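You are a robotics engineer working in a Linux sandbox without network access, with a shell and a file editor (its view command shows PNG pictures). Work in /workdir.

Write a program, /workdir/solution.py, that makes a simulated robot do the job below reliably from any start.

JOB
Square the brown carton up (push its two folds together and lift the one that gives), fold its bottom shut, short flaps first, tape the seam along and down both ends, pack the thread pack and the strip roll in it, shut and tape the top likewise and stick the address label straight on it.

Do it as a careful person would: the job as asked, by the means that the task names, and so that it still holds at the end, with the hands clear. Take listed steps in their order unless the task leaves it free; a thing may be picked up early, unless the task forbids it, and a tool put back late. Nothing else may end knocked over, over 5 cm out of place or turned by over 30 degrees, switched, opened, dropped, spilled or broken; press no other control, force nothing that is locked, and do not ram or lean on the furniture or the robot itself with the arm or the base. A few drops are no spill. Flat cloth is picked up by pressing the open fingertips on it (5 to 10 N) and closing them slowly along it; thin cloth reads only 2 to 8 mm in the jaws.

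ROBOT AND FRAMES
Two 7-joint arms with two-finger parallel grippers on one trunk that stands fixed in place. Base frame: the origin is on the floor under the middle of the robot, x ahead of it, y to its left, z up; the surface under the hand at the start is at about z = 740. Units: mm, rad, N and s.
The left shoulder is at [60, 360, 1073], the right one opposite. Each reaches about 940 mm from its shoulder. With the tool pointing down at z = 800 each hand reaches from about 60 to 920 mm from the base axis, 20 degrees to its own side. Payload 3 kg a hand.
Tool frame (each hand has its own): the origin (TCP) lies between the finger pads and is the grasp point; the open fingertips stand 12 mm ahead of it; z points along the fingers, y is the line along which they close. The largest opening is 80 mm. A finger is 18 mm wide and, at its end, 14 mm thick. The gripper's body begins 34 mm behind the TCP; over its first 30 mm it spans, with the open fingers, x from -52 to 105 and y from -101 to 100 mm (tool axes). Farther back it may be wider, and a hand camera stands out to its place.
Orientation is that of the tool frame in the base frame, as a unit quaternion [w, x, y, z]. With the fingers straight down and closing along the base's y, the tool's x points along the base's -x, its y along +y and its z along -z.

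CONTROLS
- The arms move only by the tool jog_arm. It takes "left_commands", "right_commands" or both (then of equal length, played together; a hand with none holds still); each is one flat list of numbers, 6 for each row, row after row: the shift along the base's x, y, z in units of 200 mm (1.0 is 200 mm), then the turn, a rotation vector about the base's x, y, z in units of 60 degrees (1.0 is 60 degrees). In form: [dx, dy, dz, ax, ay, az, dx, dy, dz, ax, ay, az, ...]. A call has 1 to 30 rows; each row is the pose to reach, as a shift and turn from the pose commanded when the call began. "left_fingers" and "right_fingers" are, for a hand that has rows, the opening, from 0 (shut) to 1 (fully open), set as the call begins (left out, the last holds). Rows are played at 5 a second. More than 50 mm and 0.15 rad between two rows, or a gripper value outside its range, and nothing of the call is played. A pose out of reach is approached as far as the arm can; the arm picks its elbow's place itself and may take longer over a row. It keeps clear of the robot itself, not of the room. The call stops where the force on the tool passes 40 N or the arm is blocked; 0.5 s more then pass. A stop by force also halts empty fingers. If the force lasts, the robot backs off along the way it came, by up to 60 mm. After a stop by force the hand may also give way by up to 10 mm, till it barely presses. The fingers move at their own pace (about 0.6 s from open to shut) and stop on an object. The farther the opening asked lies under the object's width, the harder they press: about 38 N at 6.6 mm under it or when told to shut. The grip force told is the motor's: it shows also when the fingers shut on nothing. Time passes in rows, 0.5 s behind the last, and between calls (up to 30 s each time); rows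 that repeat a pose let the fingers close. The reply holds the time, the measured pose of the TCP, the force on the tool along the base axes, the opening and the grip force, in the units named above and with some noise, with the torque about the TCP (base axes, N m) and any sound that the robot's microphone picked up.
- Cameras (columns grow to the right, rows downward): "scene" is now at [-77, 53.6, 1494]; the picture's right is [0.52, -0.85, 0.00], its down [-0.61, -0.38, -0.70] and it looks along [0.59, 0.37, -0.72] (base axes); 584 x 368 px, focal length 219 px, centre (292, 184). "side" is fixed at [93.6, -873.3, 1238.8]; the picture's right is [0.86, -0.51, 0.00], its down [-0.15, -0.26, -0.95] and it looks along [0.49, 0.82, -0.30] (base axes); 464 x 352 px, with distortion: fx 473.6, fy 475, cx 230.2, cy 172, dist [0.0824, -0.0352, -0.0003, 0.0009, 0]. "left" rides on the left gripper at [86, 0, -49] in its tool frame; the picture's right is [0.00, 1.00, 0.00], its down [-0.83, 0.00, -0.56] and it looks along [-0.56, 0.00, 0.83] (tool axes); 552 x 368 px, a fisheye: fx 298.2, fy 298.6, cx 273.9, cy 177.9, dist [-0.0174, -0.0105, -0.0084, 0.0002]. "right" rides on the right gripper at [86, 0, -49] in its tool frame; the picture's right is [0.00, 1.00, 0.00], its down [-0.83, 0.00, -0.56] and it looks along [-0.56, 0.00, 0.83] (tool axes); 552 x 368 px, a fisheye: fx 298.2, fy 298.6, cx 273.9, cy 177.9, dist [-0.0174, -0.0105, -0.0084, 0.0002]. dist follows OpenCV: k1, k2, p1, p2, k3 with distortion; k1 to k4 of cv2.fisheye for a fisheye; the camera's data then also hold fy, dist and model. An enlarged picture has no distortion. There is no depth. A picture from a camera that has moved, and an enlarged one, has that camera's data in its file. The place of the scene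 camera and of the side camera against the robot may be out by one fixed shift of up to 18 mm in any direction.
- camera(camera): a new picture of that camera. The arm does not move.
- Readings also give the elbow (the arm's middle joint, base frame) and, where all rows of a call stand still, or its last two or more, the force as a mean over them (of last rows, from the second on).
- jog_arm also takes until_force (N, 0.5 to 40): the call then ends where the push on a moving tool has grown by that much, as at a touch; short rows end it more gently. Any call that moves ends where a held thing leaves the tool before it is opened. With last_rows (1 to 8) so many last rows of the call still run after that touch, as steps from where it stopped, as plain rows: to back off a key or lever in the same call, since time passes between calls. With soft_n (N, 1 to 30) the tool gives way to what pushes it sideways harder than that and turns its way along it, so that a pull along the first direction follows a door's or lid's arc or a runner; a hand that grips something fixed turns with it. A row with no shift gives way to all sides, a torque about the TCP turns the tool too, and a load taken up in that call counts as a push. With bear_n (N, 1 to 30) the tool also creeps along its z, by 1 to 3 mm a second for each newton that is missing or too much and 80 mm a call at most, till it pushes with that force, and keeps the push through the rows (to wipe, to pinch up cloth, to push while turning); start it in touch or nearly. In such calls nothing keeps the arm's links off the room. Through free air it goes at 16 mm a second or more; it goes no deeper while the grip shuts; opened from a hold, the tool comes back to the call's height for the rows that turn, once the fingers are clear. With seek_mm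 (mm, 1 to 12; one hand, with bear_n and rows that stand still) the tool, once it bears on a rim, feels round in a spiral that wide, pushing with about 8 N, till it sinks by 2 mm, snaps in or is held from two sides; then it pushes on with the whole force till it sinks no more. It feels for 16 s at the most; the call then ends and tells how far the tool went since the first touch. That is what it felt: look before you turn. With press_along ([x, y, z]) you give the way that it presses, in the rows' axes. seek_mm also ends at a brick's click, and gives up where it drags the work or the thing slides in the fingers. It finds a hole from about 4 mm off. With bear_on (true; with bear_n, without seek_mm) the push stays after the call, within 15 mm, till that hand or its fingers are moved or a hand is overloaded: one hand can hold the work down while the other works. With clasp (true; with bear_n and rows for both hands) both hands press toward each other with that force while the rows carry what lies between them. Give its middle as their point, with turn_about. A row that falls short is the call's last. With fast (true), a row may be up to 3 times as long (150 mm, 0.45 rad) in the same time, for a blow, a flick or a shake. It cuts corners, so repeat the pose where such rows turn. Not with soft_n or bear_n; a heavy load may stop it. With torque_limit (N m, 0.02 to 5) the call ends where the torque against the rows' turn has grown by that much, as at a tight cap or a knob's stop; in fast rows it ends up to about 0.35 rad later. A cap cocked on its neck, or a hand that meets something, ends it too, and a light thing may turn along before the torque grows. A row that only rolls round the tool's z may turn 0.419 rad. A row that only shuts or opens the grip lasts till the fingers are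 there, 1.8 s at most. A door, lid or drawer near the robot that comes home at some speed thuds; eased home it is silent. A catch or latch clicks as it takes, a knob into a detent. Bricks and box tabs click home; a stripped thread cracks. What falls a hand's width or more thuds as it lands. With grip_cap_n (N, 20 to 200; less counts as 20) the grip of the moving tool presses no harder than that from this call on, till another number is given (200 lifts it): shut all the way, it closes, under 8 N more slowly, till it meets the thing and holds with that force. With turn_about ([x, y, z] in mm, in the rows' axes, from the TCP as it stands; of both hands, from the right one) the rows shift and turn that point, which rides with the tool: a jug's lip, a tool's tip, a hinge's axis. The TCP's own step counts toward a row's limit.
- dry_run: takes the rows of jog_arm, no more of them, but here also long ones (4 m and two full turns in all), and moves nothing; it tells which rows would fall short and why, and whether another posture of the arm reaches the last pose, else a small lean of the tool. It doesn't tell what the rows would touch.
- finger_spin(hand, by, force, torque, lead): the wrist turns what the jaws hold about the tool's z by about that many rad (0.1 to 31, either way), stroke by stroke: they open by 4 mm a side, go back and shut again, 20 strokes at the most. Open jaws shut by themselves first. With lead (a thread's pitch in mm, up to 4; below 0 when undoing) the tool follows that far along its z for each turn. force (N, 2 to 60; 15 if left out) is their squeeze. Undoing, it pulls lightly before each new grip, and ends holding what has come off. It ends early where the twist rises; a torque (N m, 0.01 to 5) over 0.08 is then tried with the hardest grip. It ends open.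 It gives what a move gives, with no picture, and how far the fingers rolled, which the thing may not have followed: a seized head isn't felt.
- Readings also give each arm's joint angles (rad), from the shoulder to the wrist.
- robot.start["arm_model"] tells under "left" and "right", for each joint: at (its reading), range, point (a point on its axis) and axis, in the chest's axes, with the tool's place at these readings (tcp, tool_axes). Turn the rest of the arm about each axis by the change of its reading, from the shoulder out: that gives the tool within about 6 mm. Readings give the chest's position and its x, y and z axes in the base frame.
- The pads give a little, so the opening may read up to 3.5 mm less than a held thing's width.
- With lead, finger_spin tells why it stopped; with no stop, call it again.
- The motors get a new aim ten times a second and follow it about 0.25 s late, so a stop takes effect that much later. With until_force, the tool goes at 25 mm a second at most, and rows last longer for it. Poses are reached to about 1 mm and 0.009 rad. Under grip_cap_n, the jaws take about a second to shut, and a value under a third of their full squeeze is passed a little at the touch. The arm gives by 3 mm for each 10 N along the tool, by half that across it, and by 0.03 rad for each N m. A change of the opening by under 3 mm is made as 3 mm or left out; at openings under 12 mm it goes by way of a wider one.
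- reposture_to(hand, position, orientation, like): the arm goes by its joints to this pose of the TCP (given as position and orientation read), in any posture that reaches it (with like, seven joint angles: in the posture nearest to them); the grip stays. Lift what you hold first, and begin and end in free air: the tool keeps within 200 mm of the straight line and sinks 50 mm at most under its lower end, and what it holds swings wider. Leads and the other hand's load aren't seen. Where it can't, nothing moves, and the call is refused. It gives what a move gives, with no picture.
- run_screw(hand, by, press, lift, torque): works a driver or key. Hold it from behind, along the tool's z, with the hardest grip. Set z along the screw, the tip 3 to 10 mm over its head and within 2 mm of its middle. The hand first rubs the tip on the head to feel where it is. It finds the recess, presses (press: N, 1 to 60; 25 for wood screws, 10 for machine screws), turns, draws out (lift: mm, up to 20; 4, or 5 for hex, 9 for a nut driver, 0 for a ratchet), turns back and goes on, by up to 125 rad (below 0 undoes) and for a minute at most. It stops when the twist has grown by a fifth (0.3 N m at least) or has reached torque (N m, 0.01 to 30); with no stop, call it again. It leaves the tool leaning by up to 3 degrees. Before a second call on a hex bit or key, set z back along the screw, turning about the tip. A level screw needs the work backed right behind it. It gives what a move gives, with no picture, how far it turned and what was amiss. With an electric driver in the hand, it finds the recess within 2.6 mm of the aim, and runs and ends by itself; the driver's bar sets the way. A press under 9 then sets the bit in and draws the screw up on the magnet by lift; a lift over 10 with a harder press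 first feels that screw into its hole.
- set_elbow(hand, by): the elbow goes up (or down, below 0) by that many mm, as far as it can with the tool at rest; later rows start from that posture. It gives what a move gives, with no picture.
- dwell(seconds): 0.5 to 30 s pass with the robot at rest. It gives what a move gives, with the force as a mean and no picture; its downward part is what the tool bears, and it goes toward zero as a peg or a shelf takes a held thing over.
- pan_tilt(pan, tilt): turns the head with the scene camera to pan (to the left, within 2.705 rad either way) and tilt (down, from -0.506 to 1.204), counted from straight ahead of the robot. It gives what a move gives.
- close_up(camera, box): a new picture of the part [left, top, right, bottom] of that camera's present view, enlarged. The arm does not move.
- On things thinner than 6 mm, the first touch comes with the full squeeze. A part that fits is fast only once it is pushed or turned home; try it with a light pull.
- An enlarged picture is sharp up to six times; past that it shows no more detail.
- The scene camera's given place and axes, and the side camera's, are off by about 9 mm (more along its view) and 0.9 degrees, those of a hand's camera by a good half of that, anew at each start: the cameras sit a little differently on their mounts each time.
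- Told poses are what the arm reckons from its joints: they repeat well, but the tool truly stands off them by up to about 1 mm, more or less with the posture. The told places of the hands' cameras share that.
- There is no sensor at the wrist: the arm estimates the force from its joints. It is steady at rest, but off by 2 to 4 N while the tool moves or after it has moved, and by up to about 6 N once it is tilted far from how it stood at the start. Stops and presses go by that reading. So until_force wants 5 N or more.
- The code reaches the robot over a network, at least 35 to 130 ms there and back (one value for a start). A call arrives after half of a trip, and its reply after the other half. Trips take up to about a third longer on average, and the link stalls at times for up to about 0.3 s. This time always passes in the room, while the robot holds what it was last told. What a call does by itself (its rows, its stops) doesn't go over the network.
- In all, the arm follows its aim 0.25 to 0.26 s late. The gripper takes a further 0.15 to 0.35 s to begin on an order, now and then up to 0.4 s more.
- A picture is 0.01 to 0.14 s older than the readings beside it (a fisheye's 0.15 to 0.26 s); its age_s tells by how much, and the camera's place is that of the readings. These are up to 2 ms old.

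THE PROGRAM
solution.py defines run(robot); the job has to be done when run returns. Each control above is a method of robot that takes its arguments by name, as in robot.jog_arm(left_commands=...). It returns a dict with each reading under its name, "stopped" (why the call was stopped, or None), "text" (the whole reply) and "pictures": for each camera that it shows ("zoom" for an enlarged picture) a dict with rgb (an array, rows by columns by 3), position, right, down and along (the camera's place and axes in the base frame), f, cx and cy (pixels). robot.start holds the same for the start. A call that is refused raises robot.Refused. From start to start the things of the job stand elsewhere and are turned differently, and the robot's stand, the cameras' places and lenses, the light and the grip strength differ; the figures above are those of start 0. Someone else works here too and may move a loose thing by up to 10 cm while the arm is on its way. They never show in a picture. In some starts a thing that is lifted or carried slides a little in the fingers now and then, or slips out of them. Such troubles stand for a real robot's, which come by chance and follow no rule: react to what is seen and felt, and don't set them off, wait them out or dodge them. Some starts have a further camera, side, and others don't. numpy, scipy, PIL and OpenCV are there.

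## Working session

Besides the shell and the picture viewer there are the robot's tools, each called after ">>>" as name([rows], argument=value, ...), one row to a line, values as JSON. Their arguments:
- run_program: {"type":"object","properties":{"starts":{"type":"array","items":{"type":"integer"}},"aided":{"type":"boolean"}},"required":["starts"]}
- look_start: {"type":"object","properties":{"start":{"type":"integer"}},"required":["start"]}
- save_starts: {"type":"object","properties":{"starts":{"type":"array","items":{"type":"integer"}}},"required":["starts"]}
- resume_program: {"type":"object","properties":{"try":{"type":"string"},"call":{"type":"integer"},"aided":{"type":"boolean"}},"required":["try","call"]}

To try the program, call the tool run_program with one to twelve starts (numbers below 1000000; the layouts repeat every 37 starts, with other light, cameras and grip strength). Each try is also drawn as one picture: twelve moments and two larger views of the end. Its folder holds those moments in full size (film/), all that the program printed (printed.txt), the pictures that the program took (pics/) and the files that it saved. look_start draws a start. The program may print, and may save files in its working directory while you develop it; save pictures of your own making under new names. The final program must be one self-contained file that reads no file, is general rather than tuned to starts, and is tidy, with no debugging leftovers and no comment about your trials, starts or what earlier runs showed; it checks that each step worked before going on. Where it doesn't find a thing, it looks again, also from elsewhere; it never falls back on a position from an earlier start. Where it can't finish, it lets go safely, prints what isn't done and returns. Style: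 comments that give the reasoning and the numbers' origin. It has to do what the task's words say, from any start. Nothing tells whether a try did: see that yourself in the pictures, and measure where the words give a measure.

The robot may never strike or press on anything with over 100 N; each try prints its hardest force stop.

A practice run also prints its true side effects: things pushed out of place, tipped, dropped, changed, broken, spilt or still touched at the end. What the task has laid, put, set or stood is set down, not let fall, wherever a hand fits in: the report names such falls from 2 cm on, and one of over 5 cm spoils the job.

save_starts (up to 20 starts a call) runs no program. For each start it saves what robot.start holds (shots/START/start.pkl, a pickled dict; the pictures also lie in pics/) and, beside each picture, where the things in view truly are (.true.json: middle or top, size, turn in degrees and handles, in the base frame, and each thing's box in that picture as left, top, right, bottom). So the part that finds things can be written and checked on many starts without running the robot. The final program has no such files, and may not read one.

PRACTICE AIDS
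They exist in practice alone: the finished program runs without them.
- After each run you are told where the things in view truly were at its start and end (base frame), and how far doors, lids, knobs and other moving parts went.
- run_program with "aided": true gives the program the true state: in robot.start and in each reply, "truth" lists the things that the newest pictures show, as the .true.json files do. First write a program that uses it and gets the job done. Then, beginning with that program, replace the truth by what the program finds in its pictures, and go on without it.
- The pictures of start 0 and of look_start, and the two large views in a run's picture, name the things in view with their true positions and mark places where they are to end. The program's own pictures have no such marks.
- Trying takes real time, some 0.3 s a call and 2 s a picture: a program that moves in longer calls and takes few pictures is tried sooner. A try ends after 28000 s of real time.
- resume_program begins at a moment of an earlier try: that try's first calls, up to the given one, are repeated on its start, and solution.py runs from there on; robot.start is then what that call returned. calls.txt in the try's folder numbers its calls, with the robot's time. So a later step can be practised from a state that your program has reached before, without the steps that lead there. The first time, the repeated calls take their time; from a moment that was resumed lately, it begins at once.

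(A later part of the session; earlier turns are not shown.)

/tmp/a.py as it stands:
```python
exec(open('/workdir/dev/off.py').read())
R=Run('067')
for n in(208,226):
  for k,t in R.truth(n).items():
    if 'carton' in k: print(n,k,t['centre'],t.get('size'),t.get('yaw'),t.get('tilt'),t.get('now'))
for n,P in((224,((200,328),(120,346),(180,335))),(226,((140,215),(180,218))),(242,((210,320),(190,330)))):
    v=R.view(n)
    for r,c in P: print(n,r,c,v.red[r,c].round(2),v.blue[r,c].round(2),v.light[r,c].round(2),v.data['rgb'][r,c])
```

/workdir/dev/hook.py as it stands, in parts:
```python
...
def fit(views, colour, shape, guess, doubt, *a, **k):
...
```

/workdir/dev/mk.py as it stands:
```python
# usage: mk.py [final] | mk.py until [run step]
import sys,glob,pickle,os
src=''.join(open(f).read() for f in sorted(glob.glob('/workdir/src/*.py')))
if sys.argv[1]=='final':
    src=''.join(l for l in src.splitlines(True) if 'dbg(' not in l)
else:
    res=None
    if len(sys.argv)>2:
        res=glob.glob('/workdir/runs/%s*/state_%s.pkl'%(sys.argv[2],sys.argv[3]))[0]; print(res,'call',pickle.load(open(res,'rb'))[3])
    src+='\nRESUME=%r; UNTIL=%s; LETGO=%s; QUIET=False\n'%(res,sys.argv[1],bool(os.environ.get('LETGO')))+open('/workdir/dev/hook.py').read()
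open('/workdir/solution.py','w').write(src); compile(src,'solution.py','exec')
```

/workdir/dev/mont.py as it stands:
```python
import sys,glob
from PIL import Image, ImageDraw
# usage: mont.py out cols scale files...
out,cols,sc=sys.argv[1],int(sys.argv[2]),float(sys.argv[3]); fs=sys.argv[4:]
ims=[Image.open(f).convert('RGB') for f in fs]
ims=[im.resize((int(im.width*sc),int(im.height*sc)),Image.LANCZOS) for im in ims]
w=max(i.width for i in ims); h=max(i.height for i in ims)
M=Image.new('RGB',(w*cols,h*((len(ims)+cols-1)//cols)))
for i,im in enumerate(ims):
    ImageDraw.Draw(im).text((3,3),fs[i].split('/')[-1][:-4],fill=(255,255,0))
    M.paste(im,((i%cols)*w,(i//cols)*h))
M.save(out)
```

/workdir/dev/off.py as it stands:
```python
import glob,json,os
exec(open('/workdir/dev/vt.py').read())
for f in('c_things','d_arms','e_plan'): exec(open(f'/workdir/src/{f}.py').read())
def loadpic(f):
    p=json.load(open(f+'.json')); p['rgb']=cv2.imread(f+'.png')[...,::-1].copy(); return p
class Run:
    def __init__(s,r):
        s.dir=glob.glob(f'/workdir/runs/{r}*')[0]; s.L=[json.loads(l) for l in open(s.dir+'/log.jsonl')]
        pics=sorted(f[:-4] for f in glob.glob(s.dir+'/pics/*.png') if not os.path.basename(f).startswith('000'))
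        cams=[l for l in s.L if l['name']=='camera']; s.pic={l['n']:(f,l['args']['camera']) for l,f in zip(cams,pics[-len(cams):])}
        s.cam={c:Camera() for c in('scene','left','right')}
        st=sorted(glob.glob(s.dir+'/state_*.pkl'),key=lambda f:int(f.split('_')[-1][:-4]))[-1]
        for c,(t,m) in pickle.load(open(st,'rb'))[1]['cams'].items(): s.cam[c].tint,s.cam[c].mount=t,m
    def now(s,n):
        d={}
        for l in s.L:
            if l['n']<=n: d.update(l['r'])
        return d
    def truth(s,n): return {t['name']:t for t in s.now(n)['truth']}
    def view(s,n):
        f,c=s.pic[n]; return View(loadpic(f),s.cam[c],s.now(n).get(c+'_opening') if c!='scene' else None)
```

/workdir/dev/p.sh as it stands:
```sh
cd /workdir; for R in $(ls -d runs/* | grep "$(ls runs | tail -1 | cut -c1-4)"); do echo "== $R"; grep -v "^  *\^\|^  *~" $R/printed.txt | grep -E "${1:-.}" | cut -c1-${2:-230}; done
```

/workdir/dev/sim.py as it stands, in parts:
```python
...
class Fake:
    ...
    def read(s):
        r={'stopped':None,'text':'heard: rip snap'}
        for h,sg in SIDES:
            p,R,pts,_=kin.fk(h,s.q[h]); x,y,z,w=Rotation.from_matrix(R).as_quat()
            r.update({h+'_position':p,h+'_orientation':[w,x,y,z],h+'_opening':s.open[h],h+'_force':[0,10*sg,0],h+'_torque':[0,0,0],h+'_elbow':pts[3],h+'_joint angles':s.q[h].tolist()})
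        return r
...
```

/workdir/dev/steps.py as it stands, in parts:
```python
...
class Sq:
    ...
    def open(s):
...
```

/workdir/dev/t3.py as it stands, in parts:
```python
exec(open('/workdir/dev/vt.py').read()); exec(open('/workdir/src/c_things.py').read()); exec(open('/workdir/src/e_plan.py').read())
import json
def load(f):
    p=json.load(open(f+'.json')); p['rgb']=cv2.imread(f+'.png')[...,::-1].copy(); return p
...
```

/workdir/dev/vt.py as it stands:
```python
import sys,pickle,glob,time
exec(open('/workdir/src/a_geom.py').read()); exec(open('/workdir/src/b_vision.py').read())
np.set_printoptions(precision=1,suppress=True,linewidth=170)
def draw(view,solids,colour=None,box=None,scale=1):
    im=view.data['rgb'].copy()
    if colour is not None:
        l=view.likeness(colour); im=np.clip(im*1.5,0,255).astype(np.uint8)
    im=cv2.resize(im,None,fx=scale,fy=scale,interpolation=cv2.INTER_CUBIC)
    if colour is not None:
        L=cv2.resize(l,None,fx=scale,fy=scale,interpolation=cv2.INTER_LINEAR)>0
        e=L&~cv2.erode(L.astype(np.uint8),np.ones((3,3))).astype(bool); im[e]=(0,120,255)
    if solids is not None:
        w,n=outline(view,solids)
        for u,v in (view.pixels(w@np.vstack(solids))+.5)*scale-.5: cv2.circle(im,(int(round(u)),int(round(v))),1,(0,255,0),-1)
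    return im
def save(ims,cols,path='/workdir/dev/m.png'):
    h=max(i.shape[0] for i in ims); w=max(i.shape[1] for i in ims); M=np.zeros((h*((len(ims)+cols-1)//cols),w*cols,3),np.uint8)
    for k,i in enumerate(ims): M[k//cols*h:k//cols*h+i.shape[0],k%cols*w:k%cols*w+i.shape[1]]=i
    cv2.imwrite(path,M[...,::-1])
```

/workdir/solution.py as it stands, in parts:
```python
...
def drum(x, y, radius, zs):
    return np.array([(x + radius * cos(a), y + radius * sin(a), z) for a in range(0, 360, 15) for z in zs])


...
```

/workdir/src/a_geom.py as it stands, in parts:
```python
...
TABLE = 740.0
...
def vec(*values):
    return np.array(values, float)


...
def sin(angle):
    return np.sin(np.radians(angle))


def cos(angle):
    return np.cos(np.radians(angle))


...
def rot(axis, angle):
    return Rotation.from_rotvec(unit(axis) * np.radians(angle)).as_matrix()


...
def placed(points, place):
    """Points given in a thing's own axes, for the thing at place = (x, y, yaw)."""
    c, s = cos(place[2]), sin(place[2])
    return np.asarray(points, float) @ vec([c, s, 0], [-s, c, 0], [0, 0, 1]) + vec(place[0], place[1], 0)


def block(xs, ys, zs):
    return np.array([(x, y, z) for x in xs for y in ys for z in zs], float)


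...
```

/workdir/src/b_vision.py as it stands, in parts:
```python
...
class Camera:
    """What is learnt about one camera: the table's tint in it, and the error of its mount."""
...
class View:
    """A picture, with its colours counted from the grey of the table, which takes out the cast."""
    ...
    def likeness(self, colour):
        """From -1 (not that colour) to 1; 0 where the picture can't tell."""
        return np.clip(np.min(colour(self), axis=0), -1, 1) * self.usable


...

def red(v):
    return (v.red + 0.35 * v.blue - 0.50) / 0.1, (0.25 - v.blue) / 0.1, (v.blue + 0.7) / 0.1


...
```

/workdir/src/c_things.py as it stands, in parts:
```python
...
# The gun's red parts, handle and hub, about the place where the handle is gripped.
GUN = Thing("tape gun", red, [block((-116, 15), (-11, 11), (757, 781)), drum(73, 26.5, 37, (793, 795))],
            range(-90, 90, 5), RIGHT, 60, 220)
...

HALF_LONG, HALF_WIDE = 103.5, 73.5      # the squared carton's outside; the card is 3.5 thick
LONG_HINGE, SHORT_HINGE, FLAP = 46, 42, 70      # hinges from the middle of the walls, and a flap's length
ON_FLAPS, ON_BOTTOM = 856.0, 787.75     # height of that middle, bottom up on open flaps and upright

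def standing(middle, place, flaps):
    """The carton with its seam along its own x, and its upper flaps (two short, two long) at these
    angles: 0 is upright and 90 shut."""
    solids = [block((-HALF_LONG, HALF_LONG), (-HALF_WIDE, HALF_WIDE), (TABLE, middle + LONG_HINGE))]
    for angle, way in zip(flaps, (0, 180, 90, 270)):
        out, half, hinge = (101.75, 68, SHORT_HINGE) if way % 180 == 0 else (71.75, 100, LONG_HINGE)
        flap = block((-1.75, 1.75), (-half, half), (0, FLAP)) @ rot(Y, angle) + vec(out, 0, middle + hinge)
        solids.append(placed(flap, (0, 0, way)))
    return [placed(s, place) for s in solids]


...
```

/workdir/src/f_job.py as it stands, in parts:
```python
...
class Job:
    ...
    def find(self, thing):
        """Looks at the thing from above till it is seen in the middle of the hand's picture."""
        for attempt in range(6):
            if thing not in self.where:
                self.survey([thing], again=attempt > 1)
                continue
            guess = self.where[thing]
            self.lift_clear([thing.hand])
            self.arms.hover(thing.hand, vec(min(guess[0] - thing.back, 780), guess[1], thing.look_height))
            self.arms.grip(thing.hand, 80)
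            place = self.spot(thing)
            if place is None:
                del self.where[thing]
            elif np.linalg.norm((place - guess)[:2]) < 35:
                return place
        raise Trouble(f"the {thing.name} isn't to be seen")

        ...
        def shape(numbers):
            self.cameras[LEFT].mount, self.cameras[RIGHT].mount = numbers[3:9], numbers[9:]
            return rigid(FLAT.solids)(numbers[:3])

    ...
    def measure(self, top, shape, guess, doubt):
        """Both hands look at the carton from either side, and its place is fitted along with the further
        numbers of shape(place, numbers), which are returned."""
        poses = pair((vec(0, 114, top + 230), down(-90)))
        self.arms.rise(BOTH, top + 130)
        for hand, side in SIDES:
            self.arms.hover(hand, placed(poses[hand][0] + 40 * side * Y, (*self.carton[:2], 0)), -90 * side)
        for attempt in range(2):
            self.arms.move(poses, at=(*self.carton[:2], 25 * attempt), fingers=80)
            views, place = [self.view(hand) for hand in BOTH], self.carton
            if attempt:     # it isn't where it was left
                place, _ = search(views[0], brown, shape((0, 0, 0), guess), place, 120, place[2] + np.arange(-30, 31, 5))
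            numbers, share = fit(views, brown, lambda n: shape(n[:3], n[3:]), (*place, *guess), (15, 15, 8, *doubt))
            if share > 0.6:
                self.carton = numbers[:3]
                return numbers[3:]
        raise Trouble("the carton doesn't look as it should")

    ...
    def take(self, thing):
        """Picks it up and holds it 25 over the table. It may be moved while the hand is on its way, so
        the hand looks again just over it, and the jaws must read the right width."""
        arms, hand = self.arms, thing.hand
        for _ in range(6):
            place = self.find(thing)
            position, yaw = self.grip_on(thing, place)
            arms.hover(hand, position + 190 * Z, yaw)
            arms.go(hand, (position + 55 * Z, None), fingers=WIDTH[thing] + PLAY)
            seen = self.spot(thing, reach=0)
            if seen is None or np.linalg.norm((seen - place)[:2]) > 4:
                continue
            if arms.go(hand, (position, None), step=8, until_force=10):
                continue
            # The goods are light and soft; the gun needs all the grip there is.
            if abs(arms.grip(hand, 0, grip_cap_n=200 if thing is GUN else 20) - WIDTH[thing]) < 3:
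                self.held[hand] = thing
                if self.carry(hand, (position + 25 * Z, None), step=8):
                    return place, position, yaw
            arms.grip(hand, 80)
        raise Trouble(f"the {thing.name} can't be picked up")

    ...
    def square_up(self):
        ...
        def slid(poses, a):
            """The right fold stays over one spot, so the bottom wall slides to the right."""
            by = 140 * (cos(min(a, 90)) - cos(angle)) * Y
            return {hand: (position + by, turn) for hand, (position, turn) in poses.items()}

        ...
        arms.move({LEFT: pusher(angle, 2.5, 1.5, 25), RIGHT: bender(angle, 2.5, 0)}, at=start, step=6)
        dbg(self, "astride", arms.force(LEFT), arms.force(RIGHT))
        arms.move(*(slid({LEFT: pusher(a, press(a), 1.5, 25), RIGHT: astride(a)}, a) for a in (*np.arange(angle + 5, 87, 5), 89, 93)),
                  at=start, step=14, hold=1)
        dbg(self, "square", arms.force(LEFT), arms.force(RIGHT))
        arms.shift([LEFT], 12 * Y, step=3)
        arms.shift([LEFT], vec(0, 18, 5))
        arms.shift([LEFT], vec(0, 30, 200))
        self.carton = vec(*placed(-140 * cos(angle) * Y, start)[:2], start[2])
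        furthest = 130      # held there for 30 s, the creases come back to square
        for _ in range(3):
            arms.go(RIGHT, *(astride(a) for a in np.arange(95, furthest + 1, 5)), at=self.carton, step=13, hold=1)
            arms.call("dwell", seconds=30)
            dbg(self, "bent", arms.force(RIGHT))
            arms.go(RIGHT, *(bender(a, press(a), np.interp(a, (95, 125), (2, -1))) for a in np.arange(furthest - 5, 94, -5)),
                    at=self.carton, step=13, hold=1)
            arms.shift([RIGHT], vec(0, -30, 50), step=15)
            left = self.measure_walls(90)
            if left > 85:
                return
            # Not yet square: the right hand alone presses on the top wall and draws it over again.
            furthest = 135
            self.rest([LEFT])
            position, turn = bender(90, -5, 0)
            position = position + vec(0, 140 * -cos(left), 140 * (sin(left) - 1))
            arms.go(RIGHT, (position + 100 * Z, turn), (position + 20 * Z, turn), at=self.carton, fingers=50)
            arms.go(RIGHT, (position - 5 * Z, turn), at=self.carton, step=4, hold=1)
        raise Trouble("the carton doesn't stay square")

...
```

```bash
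cd /workdir; sed -i "s/print(n,k,t\['centre'\],t.get('size'),t.get('yaw'),t.get('tilt'),t.get('now'))/print(n,{a:b for a,b in t.items() if a not in('box','shut','open','handles')})/; s/for n in(208,226)/for n in(226,)/" /tmp/a.py; python3 /tmp/a.py | cut -c1-250
```

```text
226 {'name': 'brown carton', 'centre': [365.0, 60.0, 856.0], 'size': [200.0, 91.0, 4.0], 'yaw': -90.0, 'tilt': 90, 'foot_top_z': [811.0, 902.0]}
226 {'name': 'brown carton inside', 'top': [437.0, 59.0, 896.0], 'size': [188.0, 128.0], 'yaw': -90.0}
226 {'name': 'brown carton left bottom flap', 'centre': [438.0, 162.0, 934.0], 'moves': 'turns', 'axis': [1.0, 0.01, 0.0], 'pivot': [438.0, 162.0, 898.0], 'now': 0.0, 'shut_open': [90.0, 0.0]}
226 {'name': 'brown carton right bottom flap', 'centre': [436.0, -42.0, 934.0], 'moves': 'turns', 'axis': [-1.0, -0.01, 0.0], 'pivot': [436.0, -42.0, 898.0], 'now': 0.0, 'shut_open': [90.0, 0.0]}
226 {'name': 'brown carton back bottom flap', 'centre': [509.0, 61.0, 938.0], 'moves': 'turns', 'axis': [-0.01, -1.0, 0.0], 'pivot': [509.0, 61.0, 902.0], 'now': 0.0, 'shut_open': [90.0, 0.0]}
226 {'name': 'brown carton front bottom flap', 'centre': [365.0, 60.0, 938.0], 'moves': 'turns', 'axis': [0.01, 1.0, 0.0], 'pivot': [365.0, 60.0, 902.0], 'now': 0.3, 'shut_open': [90.0, 0.0]}
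226 {'name': 'brown carton left wall', 'centre': [438.0, 162.0, 856.0], 'moves': 'turns', 'axis': [0.0, 0.0, 1.0], 'pivot': [508.0, 161.0, 856.0], 'now': 90.8, 'shut_open': [90.0, 0.0]}
226 {'name': 'brown carton right wall', 'centre': [436.0, -42.0, 856.0], 'moves': 'turns', 'axis': [0.0, 0.0, 1.0], 'pivot': [366.0, -40.0, 856.0], 'now': 90.8, 'shut_open': [90.0, 0.0]}
226 {'name': 'brown carton back wall', 'centre': [509.0, 61.0, 856.0], 'moves': 'turns', 'axis': [0.0, 0.0, 1.0], 'pivot': [506.0, -39.0, 856.0], 'now': 89.2, 'shut_open': [90.0, 0.0]}
226 {'name': 'brown carton left top flap', 'centre': [438.0, 162.0, 779.0], 'moves': 'turns', 'axis': [-1.0, -0.01, 0.0], 'pivot': [438.0, 162.0, 815.0], 'now': 0.0, 'shut_open': [90.0, 0.0]}
226 {'name': 'brown carton right top flap', 'centre': [436.0, -42.0, 779.0], 'moves': 'turns', 'axis': [1.0, 0.01, 0.0], 'pivot': [436.0, -42.0, 815.0], 'now': 0.0, 'shut_open': [90.0, 0.0]}
226 {'name': 'brown carton back top flap', 'centre': [509.0, 61.0, 775.0], 'moves': 'turns', 'axis': [0.01, 1.0, 0.0], 'pivot': [509.0, 61.0, 811.0], 'now': -0.0, 'shut_open': [90.0, 0.0]}
226 {'name': 'brown carton front top flap', 'centre': [365.0, 60.0, 775.0], 'moves': 'turns', 'axis': [-0.01, -1.0, 0.0], 'pivot': [365.0, 60.0, 811.0], 'now': 0.5, 'shut_open': [90.0, 0.0]}
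224 200 328 0.12 -0.17 -0.63 [61 52 39]
224 120 346 0.11 -0.14 -0.27 [94 80 64]
224 180 335 0.1 -0.13 -0.11 [107  93  76]
226 140 215 0.09 -0.09 0.06 [100  84  69]
226 180 218 0.07 -0.11 0.0 [94 80 65]
242 210 320 0.11 -0.15 -0.08 [117 101  81]
242 190 330 0.11 -0.15 -0.15 [112  97  78]
```

```bash
cd /workdir; python3 - <<'E'
p='src/c_things.py'; s=open(p).read()
a=s.index('def standing(')
s=s[:a]+'''def opened(angle, upper, lower):
    """The opened carton about its middle, the seam along x, with this angle between its walls and its
    flaps (two short, two long) at those angles: 0 is in line with the wall and 90 is shut."""
    walls, flaps, short_side = [], [], 70 * vec(cos(angle), sin(angle), 0)
    for i, (middle, way, half, hinge) in enumerate(((100 * X, angle - 90, 70, SHORT_HINGE), (-100 * X, angle + 90, 70, SHORT_HINGE),
                                                    (short_side, 90, 100, LONG_HINGE), (-short_side, -90, 100, LONG_HINGE))):
        walls.append(placed(block((0, CARD), (-half, half), (-hinge, hinge)), (*middle[:2], way)))
        for bend, mirror in ((upper[i], 1), (lower[i], -1)):
            flap = block((-CARD / 2, CARD / 2), (SLOT - half, half - SLOT), (0, FLAP)) @ rot(Y, bend) + vec(CARD / 2, 0, hinge)
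            flaps.append(placed(flap * (1, 1, mirror), (*middle[:2], way)))
    return [np.vstack(walls), *flaps]


def standing(middle, place, flaps):
    """The carton on its open top flaps or on its shut bottom, by the height of its middle."""
    return [placed(s + middle * Z, place) for s in opened(90, flaps, [0 if middle == ON_FLAPS else 90] * 4)]


def tube(place, angle):
    """The carton on its front wall, the side walls at this angle to the table."""
    middle = vec(0, -70 * cos(angle), TABLE + CARD + 70 * sin(angle))
    return [placed(s @ vec(-Y, Z, -X) + middle, place) for s in opened(angle, [0] * 4, [0] * 4)]
'''
s=s.replace("HALF_LONG, HALF_WIDE = 103.5, 73.5      # the squared carton's outside; the card is 3.5 thick","CARD, SLOT = 3.5, 2     # the card's thickness, and what a flap is narrower than its wall on each side\nHALF_LONG, HALF_WIDE = 100 + CARD, 70 + CARD      # the squared carton's outside")
open(p,'w').write(s)
E
cat > /tmp/a.py <<'E'
exec(open('/workdir/dev/off.py').read())
R=Run('067')
def pale(v):
    return (v.red - 0.05) / 0.04, (v.red - v.blue - np.interp(v.light,(-.6,-.25),(.27,.14))) / 0.1, (0.55 - v.red) / 0.05
def setp(n):
    global SLOT,FLAP
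    SLOT,FLAP=n
for col in (brown,pale):
 for (a,b),g,sh in(((165,167),(452,175,2,35),lambda n:tube(n[:3],n[3])),((186,188),(455,60,2,90),lambda n:tube(n[:3],n[3])),((206,208),(455,60,2,90),lambda n:tube(n[:3],n[3])),((224,226),(438,60,90,0,0,0,0),lambda n:standing(ON_FLAPS,n[:3],n[3:7])),((237,239),(438,60,90,90,90,0,0),lambda n:standing(ON_FLAPS,n[:3],n[3:7])),((257,259),(438,60,0,90,90,0,0),lambda n:standing(ON_FLAPS,n[:3],n[3:7])),((271,273),(438,60,0,90,90,45,45),lambda n:standing(ON_FLAPS,n[:3],n[3:7]))):
    V=[R.view(a),R.view(b)]; d=(15,15,8)+(15,)*(len(g)-3)
    setp((2,70)); r0=fit(V,col,sh,g,d)
    r=fit(V,col,lambda n:(setp(n[-2:]),sh(n))[1],g+(2,70),d+(3,3))
    print(b,r0[0].round(1),'%.2f'%r0[1],'|',r[0].round(1),'%.2f'%r[1])
E
python3 /tmp/a.py
```

```text
167 [452.1 179.1   2.1  37. ] 0.93 | [452.1 179.5   2.1  37.    2.9  69.9] 0.92
188 [454.4  60.2   2.8  85.9] 0.94 | [454.5  59.2   2.9  86.6   4.   69.8] 0.97
208 [455.2  60.    3.1  93. ] 0.97 | [455.3  60.7   3.2  92.7   4.   69.9] 0.98
226 [437.9  59.7  90.   -1.8   0.3   1.1  11.7] 0.76 | [438.1  59.5  90.1  -4.4  -1.8   0.2  11.8   4.3  68. ] 0.78
239 [439.2  58.9  90.1  90.4  91.   -0.2  12.1] 0.69 | [439.   58.6  90.2  89.9  91.7  -0.6  11.9   3.9  67.7] 0.73
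259 [436.1  59.    0.7  92.9  92.2  -1.    1. ] 0.88 | [436.2  58.8   0.4  93.5  91.6  -1.7   0.5   4.5  69. ] 0.94
273 [435.8  60.5   0.6  89.3  82.   50.2  52.4] 0.83 | [435.9  60.4   0.6  89.4  81.6  50.   52.3   2.2  68.4] 0.85
167 [452.  178.6   2.2  38.4] 0.89 | [451.9 178.7   2.3  37.7   1.7  70.9] 0.92
188 [454.9  59.1   2.9  86.4] 0.92 | [454.5  58.4   3.   86.5   0.6  71.1] 0.96
208 [455.5  60.5   3.   92.5] 0.94 | [455.1  60.6   3.1  92.6   0.8  71.3] 0.95
226 [437.7  59.1  90.1  -4.1  -0.    1.    1.4] 0.91 | [437.9  58.9  90.1  -4.8  -0.2   0.7   1.5   2.7  69.6] 0.92
239 [438.4  57.6  90.7  87.3  88.2   0.5   1.7] 0.90 | [438.   57.6  90.7  87.1  88.1   0.1   0.9   4.2  67.7] 0.95
259 [435.7  58.5   0.4  87.5  86.5  -1.9   1.3] 0.91 | [435.9  58.4   0.5  88.3  85.4  -2.3   1.    3.3  69.3] 0.95
273 [435.5  59.9   0.8  79.9  79.8  47.3  49.7] 0.85 | [435.4  59.9   0.7  80.7  80.6  48.5  50.5   1.1  68.1] 0.82
```

```bash
cd /workdir; cat > /tmp/a.py <<'E'
exec(open('/workdir/dev/off.py').read())
def pale(v):
    return (v.red - 0.05) / 0.04, (v.red - v.blue - np.interp(v.light,(-.6,-.25),(.27,.14))) / 0.1, (0.55 - v.red) / 0.05
ims=[]
for n in range(37):
    st=pickle.load(open(f'/workdir/shots/{n}/start.pkl','rb'))
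    for c in('left','right'):
        v=View(st['pictures'][c],Camera(),80)
        a=v.likeness(pale)>0; b=cv2.dilate(np.uint8(v.likeness(brown)>0),np.ones((7,7)))>0
        im=st['pictures'][c]['rgb'].copy(); im[a&~b]=(0,255,0); ims.append(((a&~b)[:245,80:470].sum(),n,c,im))
ims.sort(key=lambda t:-t[0]); print([t[:3] for t in ims[:12]])
cv2.imwrite('/workdir/dev/m.png',cv2.resize(np.vstack([np.hstack([t[3] for t in ims[i:i+3]]) for i in(0,3,6,9)])[...,::-1],None,fx=.7,fy=.7))
E
python3 /tmp/a.py
```

```text
[(np.int64(22900), 35, 'left'), (np.int64(18535), 1, 'left'), (np.int64(15155), 27, 'left'), (np.int64(14629), 11, 'left'), (np.int64(13674), 0, 'left'), (np.int64(13464), 26, 'left'), (np.int64(13162), 21, 'left'), (np.int64(11144), 32, 'left'), (np.int64(9333), 13, 'left'), (np.int64(9251), 17, 'left'), (np.int64(9024), 33, 'left'), (np.int64(8815), 34, 'left')]
```

View /workdir/dev/m.png

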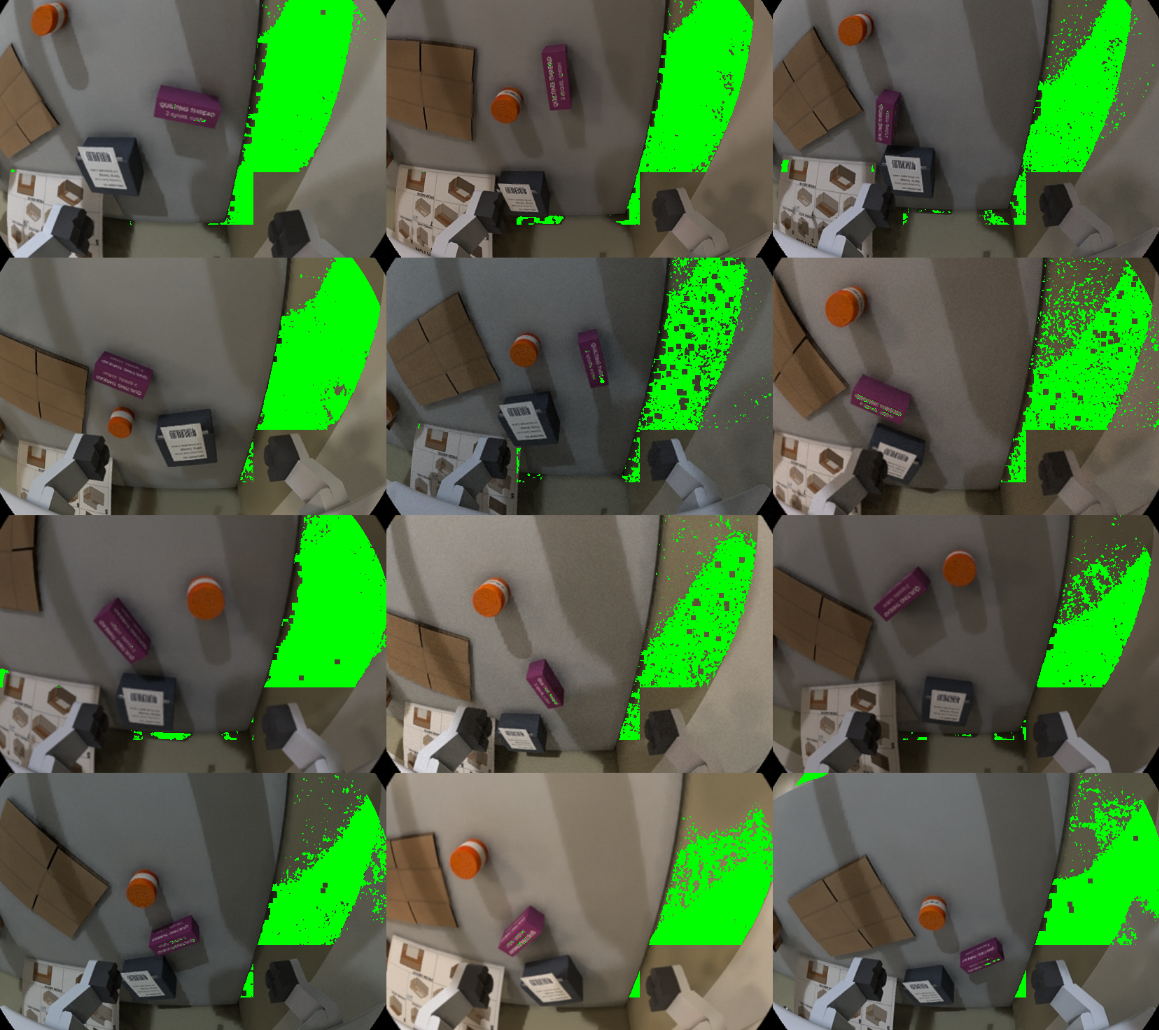

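```bash
cd /workdir; cat > /tmp/a.py <<'E'
exec(open('/workdir/dev/off.py').read())
R=Run('067'); t=R.truth(285)['red tape gun']; print(t)
y=t['yaw']; P=vec(*vec(*t['handles'][0][:2])+56*vec(cos(y),sin(y)),y); print(P)
V=[R.view(n) for n in(281,285,290,294)]
def sh(n): return [placed(s,(*P[:2],n[9])) for s in(block((n[0],n[1]),(-n[2],n[2]),(n[3],n[4])),drum(n[5],n[6],n[7],(n[8]-2,n[8])))]
r=fit(V,red,sh,(-116,15,11,757,781,73,26.5,37,795,y),(10,10,2,3,3,10,10,5,5,1)); print(r[0].round(1),r[1])
for v in V:
    print(fit([v],red,lambda p:[placed(s,p) for s in(lambda n:(block((n[0],n[1]),(-n[2],n[2]),(n[3],n[4])),drum(n[5],n[6],n[7],(n[8]-2,n[8]))))(r[0])],P,(20,20,10),(10,6,4,4)))
E
python3 /tmp/a.py; grep -n "56\|handle" runs/055_start5/solution.py | head -20
```

```text
{'name': 'red tape gun', 'centre': [734.0, -376.0, 769.0], 'size': [307.0, 125.0, 58.0], 'yaw': -6.0, 'tilt': 0, 'foot_top_z': [740.0, 798.0], 'handles': [[639.0, -383.0, 769.0]]}
[ 694.7 -388.9   -6. ]
[-113.7   17.4   10.5  756.8  784.2   71.4   26.6   36.3  800.4   -5.9] 0.9798657718120806
(array([ 694.7, -389. ,   -5.7]), np.float64(1.0))
(array([ 694.5, -388.6,   -5.8]), np.float64(0.9629629629629629))
(array([ 694.4, -389.2,   -5.7]), np.float64(1.0))
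(array([ 695.1, -388.8,   -5.8]), np.float64(0.9629629629629629))
```

```bash
cd /workdir; python3 - <<'E'
def sub(p,*prs):
    s=open(p).read()
    for a,b in zip(prs[::2],prs[1::2]):
        assert s.count(a)==1,(a,s.count(a)); s=s.replace(a,b)
    open(p,'w').write(s)
open('/workdir/dev/ed.py','w').write('''def sub(p,*prs):
    p='/workdir/src/'+p; s=open(p).read()
    for a,b in zip(prs[::2],prs[1::2]):
        assert s.count(a)==1,(a,s.count(a)); s=s.replace(a,b)
    open(p,'w').write(s)
def between(p,a,b,new):
    p='/workdir/src/'+p; s=open(p).read(); assert s.count(a)==1,(a,s.count(a)); i=s.index(a); j=s.index(b,i+1) if b else len(s)
    open(p,'w').write(s[:i]+new+s[j:])
''')
sub('src/c_things.py','CARD, SLOT = 3.5, 2 ','CARD, SLOT = 3.5, 3 ',
 '[block((-116, 15), (-11, 11), (757, 781)), drum(73, 26.5, 37, (793, 795))]','[block((-114, 17), (-10.5, 10.5), (757, 783)), drum(71.5, 26.5, 36.5, (797, 799))]')
sub('src/b_vision.py','def red(v):','''def card(v):
    """Brown, or the pale brown (0.09, -0.1) of an upright face that catches the light."""
    return ((v.red - 0.05) / 0.04, (v.red - v.blue - np.interp(v.light, (-0.6, -0.25), (0.27, 0.14))) / 0.1,
            (0.55 - v.red) / 0.05)


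def red(v):''')
sub('src/f_job.py','fit(views, brown, lambda n: shape(n[:3], n[3:])','fit(views, card, lambda n: shape(n[:3], n[3:])',
 '''        for _ in range(6):
            place = self.find(thing)''','''        for attempt in range(6):
            place = self.find(thing)''','(seen - place)[:2]) > 4:','(seen - place)[:2]) > 4 + attempt:',
 '''            """The right fold stays over one spot, so the bottom wall slides to the right."""
            by = 140 * (cos(min(a, 90)) - cos(angle)) * Y
''','''            """The carton slides over to the work place before the right hand begins to bear on it."""
            by = np.interp(a, (angle, 72), (0, self.bench[1] - start[1])) * Y
''','''        self.carton = vec(*placed(-140 * cos(angle) * Y, start)[:2], start[2])
''','''        self.carton = vec(*placed((self.bench[1] - start[1]) * Y, start)[:2], start[2])
''','''            if left > 85:
                return
''','''            if left > 87.5:
                return
''','furthest = 135\n','furthest = min(furthest + 90 - left, 138)\n','np.arange(95, furthest + 1, 5))','np.linspace(95, furthest, 9))','np.arange(furthest - 5, 94, -5))','np.linspace(furthest - 4, 95, 8))')
E
OMP_NUM_THREADS=1 python3 dev/sim.py 2 15 27 2>&1 | tail; python3 dev/mk.py 12 062 1
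```

```text
0 clear/set_down lgap 5.00 address label #55 starts [27, 15] 2 [ 0.5   0.77 -0.16  1.72  0.18  0.67  0.25]
0 lay_out/find~ wall 6.74 elbow #3 starts [27] 1 [ 0.5  -0.3  -0.1   2.36  0.01  1.08  0.39]
0 lay_out/clear~ wall 4.29 elbow #27 starts [27] 1 [ 0.49 -0.32  0.02  2.18  0.09  1.28  0.47]
/workdir/runs/062_start15/state_1.pkl call 151
```

>>> resume_program(try="062_start15", call=151, aided=true)

```text
start 15: the program ran to its end; ended at 633 s after 180 calls; force stops 0; side effects: none; picture: runs/068_start15/film.png
truly, at the start (base frame, mm): brown carton middle [565.0, 38.0, 742.0], turned -90.0 degrees; thread pack middle [479.0, 334.0, 765.0], turned -77.0 degrees; brown carton inside top [525.0, 38.0, 813.0], turned -90.0 degrees; strip roll middle [562.0, 255.0, 765.0], turned -103.0 degrees; address label middle [686.0, 255.0, 815.0], turned -78.0 degrees; brown carton back bottom flap middle [483.0, -102.0, 751.0], turned to 0.0 degrees (shut 90.0, open 0.0); brown carton back wall middle [565.0, -102.0, 751.0], turned to 178.0 degrees (shut 90.0, open 0.0); brown carton right bottom flap middle [487.0, -132.0, 744.0], turned to -0.0 degrees (shut 90.0, open 0.0); brown carton right wall middle [565.0, -132.0, 744.0], turned to 2.0 degrees (shut 90.0, open 0.0); brown carton back top flap middle [646.0, -102.0, 751.0], turned to 0.0 degrees (shut 90.0, open 0.0); brown carton right top flap middle [642.0, -132.0, 744.0], turned to -0.0 degrees (shut 90.0, open 0.0); brown carton front bottom flap middle [483.0, 38.0, 742.0], turned to 0.0 degrees (shut 90.0, open 0.0); carton leaflet middle [782.0, -50.0, 873.0], turned -92.0 degrees; brown carton left bottom flap middle [487.0, 68.0, 748.0], turned to 0.0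 degrees (shut 90.0, open 0.0); brown carton left wall middle [565.0, 68.0, 748.0], turned to 2.0 degrees (shut 90.0, open 0.0); brown carton front top flap middle [646.0, 38.0, 742.0], turned to 0.0 degrees (shut 90.0, open 0.0)
truly, at the end (base frame, mm): brown carton middle [439.0, 130.0, 856.0], turned -179.0 degrees; thread pack middle [564.0, 396.0, 765.0], turned -1.0 degrees; brown carton inside top [440.0, 59.0, 896.0], turned -179.0 degrees; strip roll middle [693.0, 393.0, 765.0], turned -88.0 degrees; address label middle [686.0, 255.0, 815.0], turned -78.0 degrees; brown carton back bottom flap middle [438.0, 22.0, 902.0], turned to 90.5 degrees (shut 90.0, open 0.0); brown carton front bottom flap middle [440.0, 95.0, 902.0], turned to 90.5 degrees (shut 90.0, open 0.0); brown carton right bottom flap middle [373.0, 57.0, 896.0], turned to 93.9 degrees (shut 90.0, open 0.0); brown carton left bottom flap middle [505.0, 60.0, 896.0], turned to 93.5 degrees (shut 90.0, open 0.0); brown carton back wall middle [439.0, -13.0, 856.0], turned to 91.2 degrees (shut 90.0, open 0.0); brown carton right wall middle [337.0, 57.0, 856.0], turned to 88.8 degrees (shut 90.0, open 0.0); brown carton left wall middle [541.0, 60.0, 856.0], turned to 88.8 degrees (shut 90.0, open 0.0); brown carton back top flap middle [439.0, -13.0, 775.0], turned to 0.7 degrees (shut 90.0, open 0.0); brown carton front top flap middle [439.0, 130.0, 775.0], turned to 0.3 degrees (shut 90.0, open 0.0); brown carton right top flap middle [337.0, 57.0, 779.0], turned to -0.0 degrees (shut 90.0, open 0.0); brown carton left top flap middle [541.0, 60.0, 779.0], turned to 0.0 degrees (shut 90.0, open 0.0)
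truly, parts that move: brown carton back bottom flap turns from 90 (shut) to 0 (open) degrees: 0 at the start, -0.1 to 90.6 on the way, 90.5 at the end; brown carton back wall turns from 90 (shut) to 0 (open) degrees: 178 at the start, 45.9 to 178 on the way, 91.2 at the end; brown carton right bottom flap turns from 90 (shut) to 0 (open) degrees: -0 at the start, -0 to 166.8 on the way, 93.9 at the end; brown carton right wall turns from 90 (shut) to 0 (open) degrees: 2 at the start, 2 to 134.1 on the way, 88.8 at the end; brown carton back top flap turns from 90 (shut) to 0 (open) degrees: 0 at the start, -0.2 to 1.3 on the way, 0.7 at the end; brown carton right top flap turns from 90 (shut) to 0 (open) degrees: -0 at the start, -0 to -0 on the way, -0 at the end; brown carton front bottom flap turns from 90 (shut) to 0 (open) degrees: 0 at the start, 0 to 90.6 on the way, 90.5 at the end; brown carton left bottom flap turns from 90 (shut) to 0 (open) degrees: 0 at the start, 0 to 165.7 on the way, 93.5 at the end
bf:90 ftf:0 lbf:93 ltf:0 lw:88 rbf:93 rw:88
  #301 roll (-101, 12, 45) [-2.6 -0.3 -2.8] shift 0.5 L 177.9 [-0.4 -2.4  4. ] -0.16 21.8 12 || C [439.0, 130.0, 856.0] y-180.0 t90 bbf:90 btf:1 bw:91 fbf:90 ftf:0 lbf:93 ltf:0 lw:88 rbf:93 rw:88
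  #303 roll (-122, -5, 62) [0.3 0.6 0. ] shift 0.5 L 177.9 [ 0.4 -1.9 -4. ] 0.17 22.1 12 || C [439.0, 130.0, 857.0] y-180.0 t90 bbf:90 btf:1 bw:91 fbf:90 ftf:0 lbf:93 ltf:0 lw:88 rbf:93 rw:88
  #304 roll (-112.0, -6, 62) [-1.3 -0.2 -1.4] shift -1.5 L 177.9 [-8.5 -2.6 -3.2] 1.27 22.1 13 || C [441.0, 130.0, 858.0] y-179.0 t90 bbf:90 btf:1 bw:91 fbf:90 ftf:0 lbf:93 ltf:0 lw:88 rbf:93 rw:88
  #305 roll (-112.0, -6, 62) [ 0.1 -0.1 -1.4] shift -2.8 L 177.9 [-6.9 -2.5 -4.1] 1.13 22.1 13 || C [441.0, 130.0, 858.0] y-179.0 t90 bbf:90 btf:1 bw:91 fbf:90 ftf:0 lbf:93 ltf:0 lw:88 rbf:93 rw:88
  #306 roll (-112.0, -26, 56) [-0.3 -0.  -1.1] shift -2.7 L 177.9 [-8.2 -2.5 -3.5] 1.1 22.1 14 || C [440.0, 130.0, 858.0] y-179.0 t90 bbf:90 btf:1 bw:91 fbf:90 ftf:0 lbf:93 ltf:0 lw:88 rbf:93 rw:88
  #307 roll (-112.0, -52, 49) [ 0.2  1.3 -0.2] shift -2.8 L 177.9 [-7.8 -3.  -3. ] 1.28 22.3 15 || C [440.0, 130.0, 857.0] y-179.0 t90 bbf:90 btf:1 bw:91 fbf:90 ftf:0 lbf:93 ltf:0 lw:88 rbf:93 rw:88
  #308 roll (-112.0, -52, 46) [-0.3  0.8 -1.1] shift -2.7 L 177.9 [-4.7 -2.1 -2.9] 1.01 22.3 15 || C [440.0, 130.0, 857.0] y-179.0 t90 bbf:90 btf:1 bw:91 fbf:90 ftf:0 lbf:93 ltf:0 lw:88 rbf:93 rw:88
  #309 jog_arm heard: snap
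  #309 roll (-112.0, -52, 42) [-0.3 -0.  -0.9] shift -2.7 L 177.9 [-6.1 -3.6 -3.9] 1.06 22.3 15 || C [440.0, 130.0, 857.0] y-179.0 t90 bbf:90 btf:1 bw:91 fbf:90 ftf:0 lbf:93 ltf:0 lw:88 rbf:93 rw:88
  #310 roll (-137.0, -52, 42) [ 0.1 -1.  -0.7] shift -2.7 L 177.9 [ 0.6 -2.1 -3.9] 0.04 22.3 15 || C [440.0, 130.0, 856.0] y-179.0 t90 bbf:90 btf:1 bw:91 fbf:90 ftf:0 lbf:93 ltf:0 lw:88 rbf:93 rw:88
  #331 measure [439.   58.    0.7  90.   90.   68.4  65.7] share 0.82 || C [439.0, 130.0, 856.0] y-179.0 t90 bbf:90 btf:0 bw:91 fbf:90 ftf:0 lbf:93 ltf:0 lw:88 rbf:93 rtf:0 rw:88
Traceback (most recent call last):
  File "solution.py", line 1388, in run
    step()
    ~~~~^^
  File "solution.py", line 607, in <lambda>
    ("tape the bottom", lambda: self.seal(ON_FLAPS)),
                                ~~~~~~~~~^^^^^^^^^^
  File "solution.py", line 1196, in seal
    raise Trouble("the tape doesn't hold the flaps")
<run_path>.Trouble: the tape doesn't hold the flaps
FAILED tape the bottom the tape doesn't hold the flaps @ 331
 END @ 331 ey 348
```

```bash
cd /workdir; sh dev/p.sh | sed 's/||.* lw:/lw:/' | head -36 | cut -c1-150; python3 dev/mont.py dev/m.png 1 1.3 runs/068_start15/fit_331.png
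```

```text
== runs/068_start15
STEP 1 square the carton up @ 151 t=209 ey 0
  #156 squeeze [-1.  24.4  0. ] [  1. -25.   1.] lw:2 rbf:0 rtf:0 rw:2
  #157 up [ 0.6  5.2 -1.1] [ 1.1 -3.8  4.9] lw:92 rbf:0 rtf:0 rw:92
  #167 measure [451.9 178.7   2.4  38.1] share 0.88 lw:35 rbf:0 rtf:0 rw:35
  #172 astride [0.3 1.4 1.9] [-0.5 -3.  -0.4] lw:37 rbf:0 rtf:0 rw:37
  #173 square [-0.4  5.5  2.3] [-2.7 -5.1 13.7] lw:92 rbf:0 rtf:0 rw:92
  #178 bent [ 0.7 -0.6  2.3] lw:130 rbf:0 rtf:0 rw:130
  #188 measure [455.6  57.2   3.   87. ] share 0.94 lw:86 rbf:0 rtf:0 rw:86
  #193 bent [-1.  -0.3  1.7] lw:134 rbf:0 rtf:0 rw:134
  #203 measure [454.8  56.9   3.1  91.3] share 0.94 lw:91 rbf:0 rtf:0 rw:91
STEP 2 stand it bottom up @ 203 t=360 ey 388
  #208 clasp [ 1.8 16.2 -0.5] [  1.5 -19.8   3.3] lw:90 rbf:0 rtf:0 rw:90
  #221 measure [437.7  58.   90.4  -4.2   0.6   0.4   1.5] share 0.93 lw:90 rbf:0 rtf:0 rw:90
STEP 3 fold the bottom's short flaps @ 221 t=399 ey 375
  #234 measure [436.6  57.5  91.5  87.7  88.7   0.1   1.6] share 0.93 lw:89 rbf:93 rtf:0 rw:89
STEP 4 fold the bottom's long flaps @ 234 t=427 ey 335
  #249 measure [438.1  58.6   0.3  90.   90.   -2.6   1.6] share 0.95 lw:89 rbf:93 rtf:0 rw:89
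  #263 measure [438.3  57.9   0.6  90.   90.   47.6  48.4] share 0.88 lw:88 rbf:93 rtf:0 rw:88
STEP 5 tape the bottom @ 263 t=489 ey 374
  #267 hold [-1.5 -0.5 20.8] lw:88 rbf:93 rtf:0 rw:88
  #271 spot tape gun [ 695.8 -389.3   -5.6] share 0.98 
  #275 spot tape gun [ 697.3 -388.8   -5.7] share 0.96 err [2.6 0.  0.3]
  #283 roll (112.0, -52, -35) [-3.6 -0.7  3.4] shift 4.0 L 178.0 [ 3.  -1.8 -3.7] -0.42 22.1 0 lw:88 rbf:93 rtf:0 rw:88
  #284 roll (112.0, -52, -35) [ 0.  -0.3  1.8] shift 0.4 L 178.0 [ 7.1 -2.6 -3.7] -0.72 22.1 0 lw:88 rbf:93 rtf:0 rw:88
  #285 roll (112.0, -28, -35) [ 0.2 -0.9  1.4] shift 0.4 L 178.0 [ 5.7 -3.4 -5.5] -0.95 22.1 1 lw:88 rbf:93 rtf:0 rw:88
  #286 roll (112.0, -3, -35) [-0.4 -1.   1.8] shift 0.5 L 178.0 [ 6.5 -2.8 -4.9] -0.78 22.1 2 lw:88 rbf:93 rtf:0 rw:88
  #288 roll (97, 18, -15) [ 0.3 -0.1  0.4] shift 0.5 L 178.0 [ 1.  -2.5 -4.3] -0.03 22.1 2 lw:88 rbf:93 rtf:0 rw:88
  #289 roll (80, 12, -15) [ 2.5 -0.2  1.9] shift 0.5 L 178.0 [ 1.5 -3.   6.1] 0.57 22.1 3 lw:88 rbf:93 rtf:0 rw:88
  #293 roll (55, 12, 5) [0.9 1.1 0.4] shift 0.5 L 178.0 [ 1.5 -2.9  2.8] 0.33 22.1 5 lw:88 rbf:93 rw:88
  #294 roll (10, 12, 12) [-0.   1.6 -0.2] shift 0.3 L 178.3 [ 1.9 -2.8  3.1] 0.07 22.1 7 lw:88 rbf:93 rw:88
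  #295 roll (-40, 12, 12) [ 0.3  0.9 -0.4] shift 0.4 L 178.1 [ 1.3 -3.4  3.3] -0.12 22.1 9 lw:88 rbf:93 rtf:0 rw:88
  #296 roll (-70, 12, 25) [-2.1 -0.1 -0.9] shift 0.5 L 177.9 [ 1.4 -2.2  3.1] 0.13 22.1 11 lw:88 rbf:93 rtf:0 rw:88
  #297 roll (-90, 12, 42) [-2.4 -0.2 -2.2] shift 0.5 L 177.9 [-0.3 -2.4 -0.3] -0.23 21.8 12 lw:88 rbf:93 rtf:0 rw:88
  #300 hold [-3.6  2.5 17.6] lw:88 rbf:93 rw:88
  #301 roll (-101, 12, 45) [-2.6 -0.3 -2.8] shift 0.5 L 177.9 [-0.4 -2.4  4. ] -0.16 21.8 12 lw:88 rbf:93 rw:88
```

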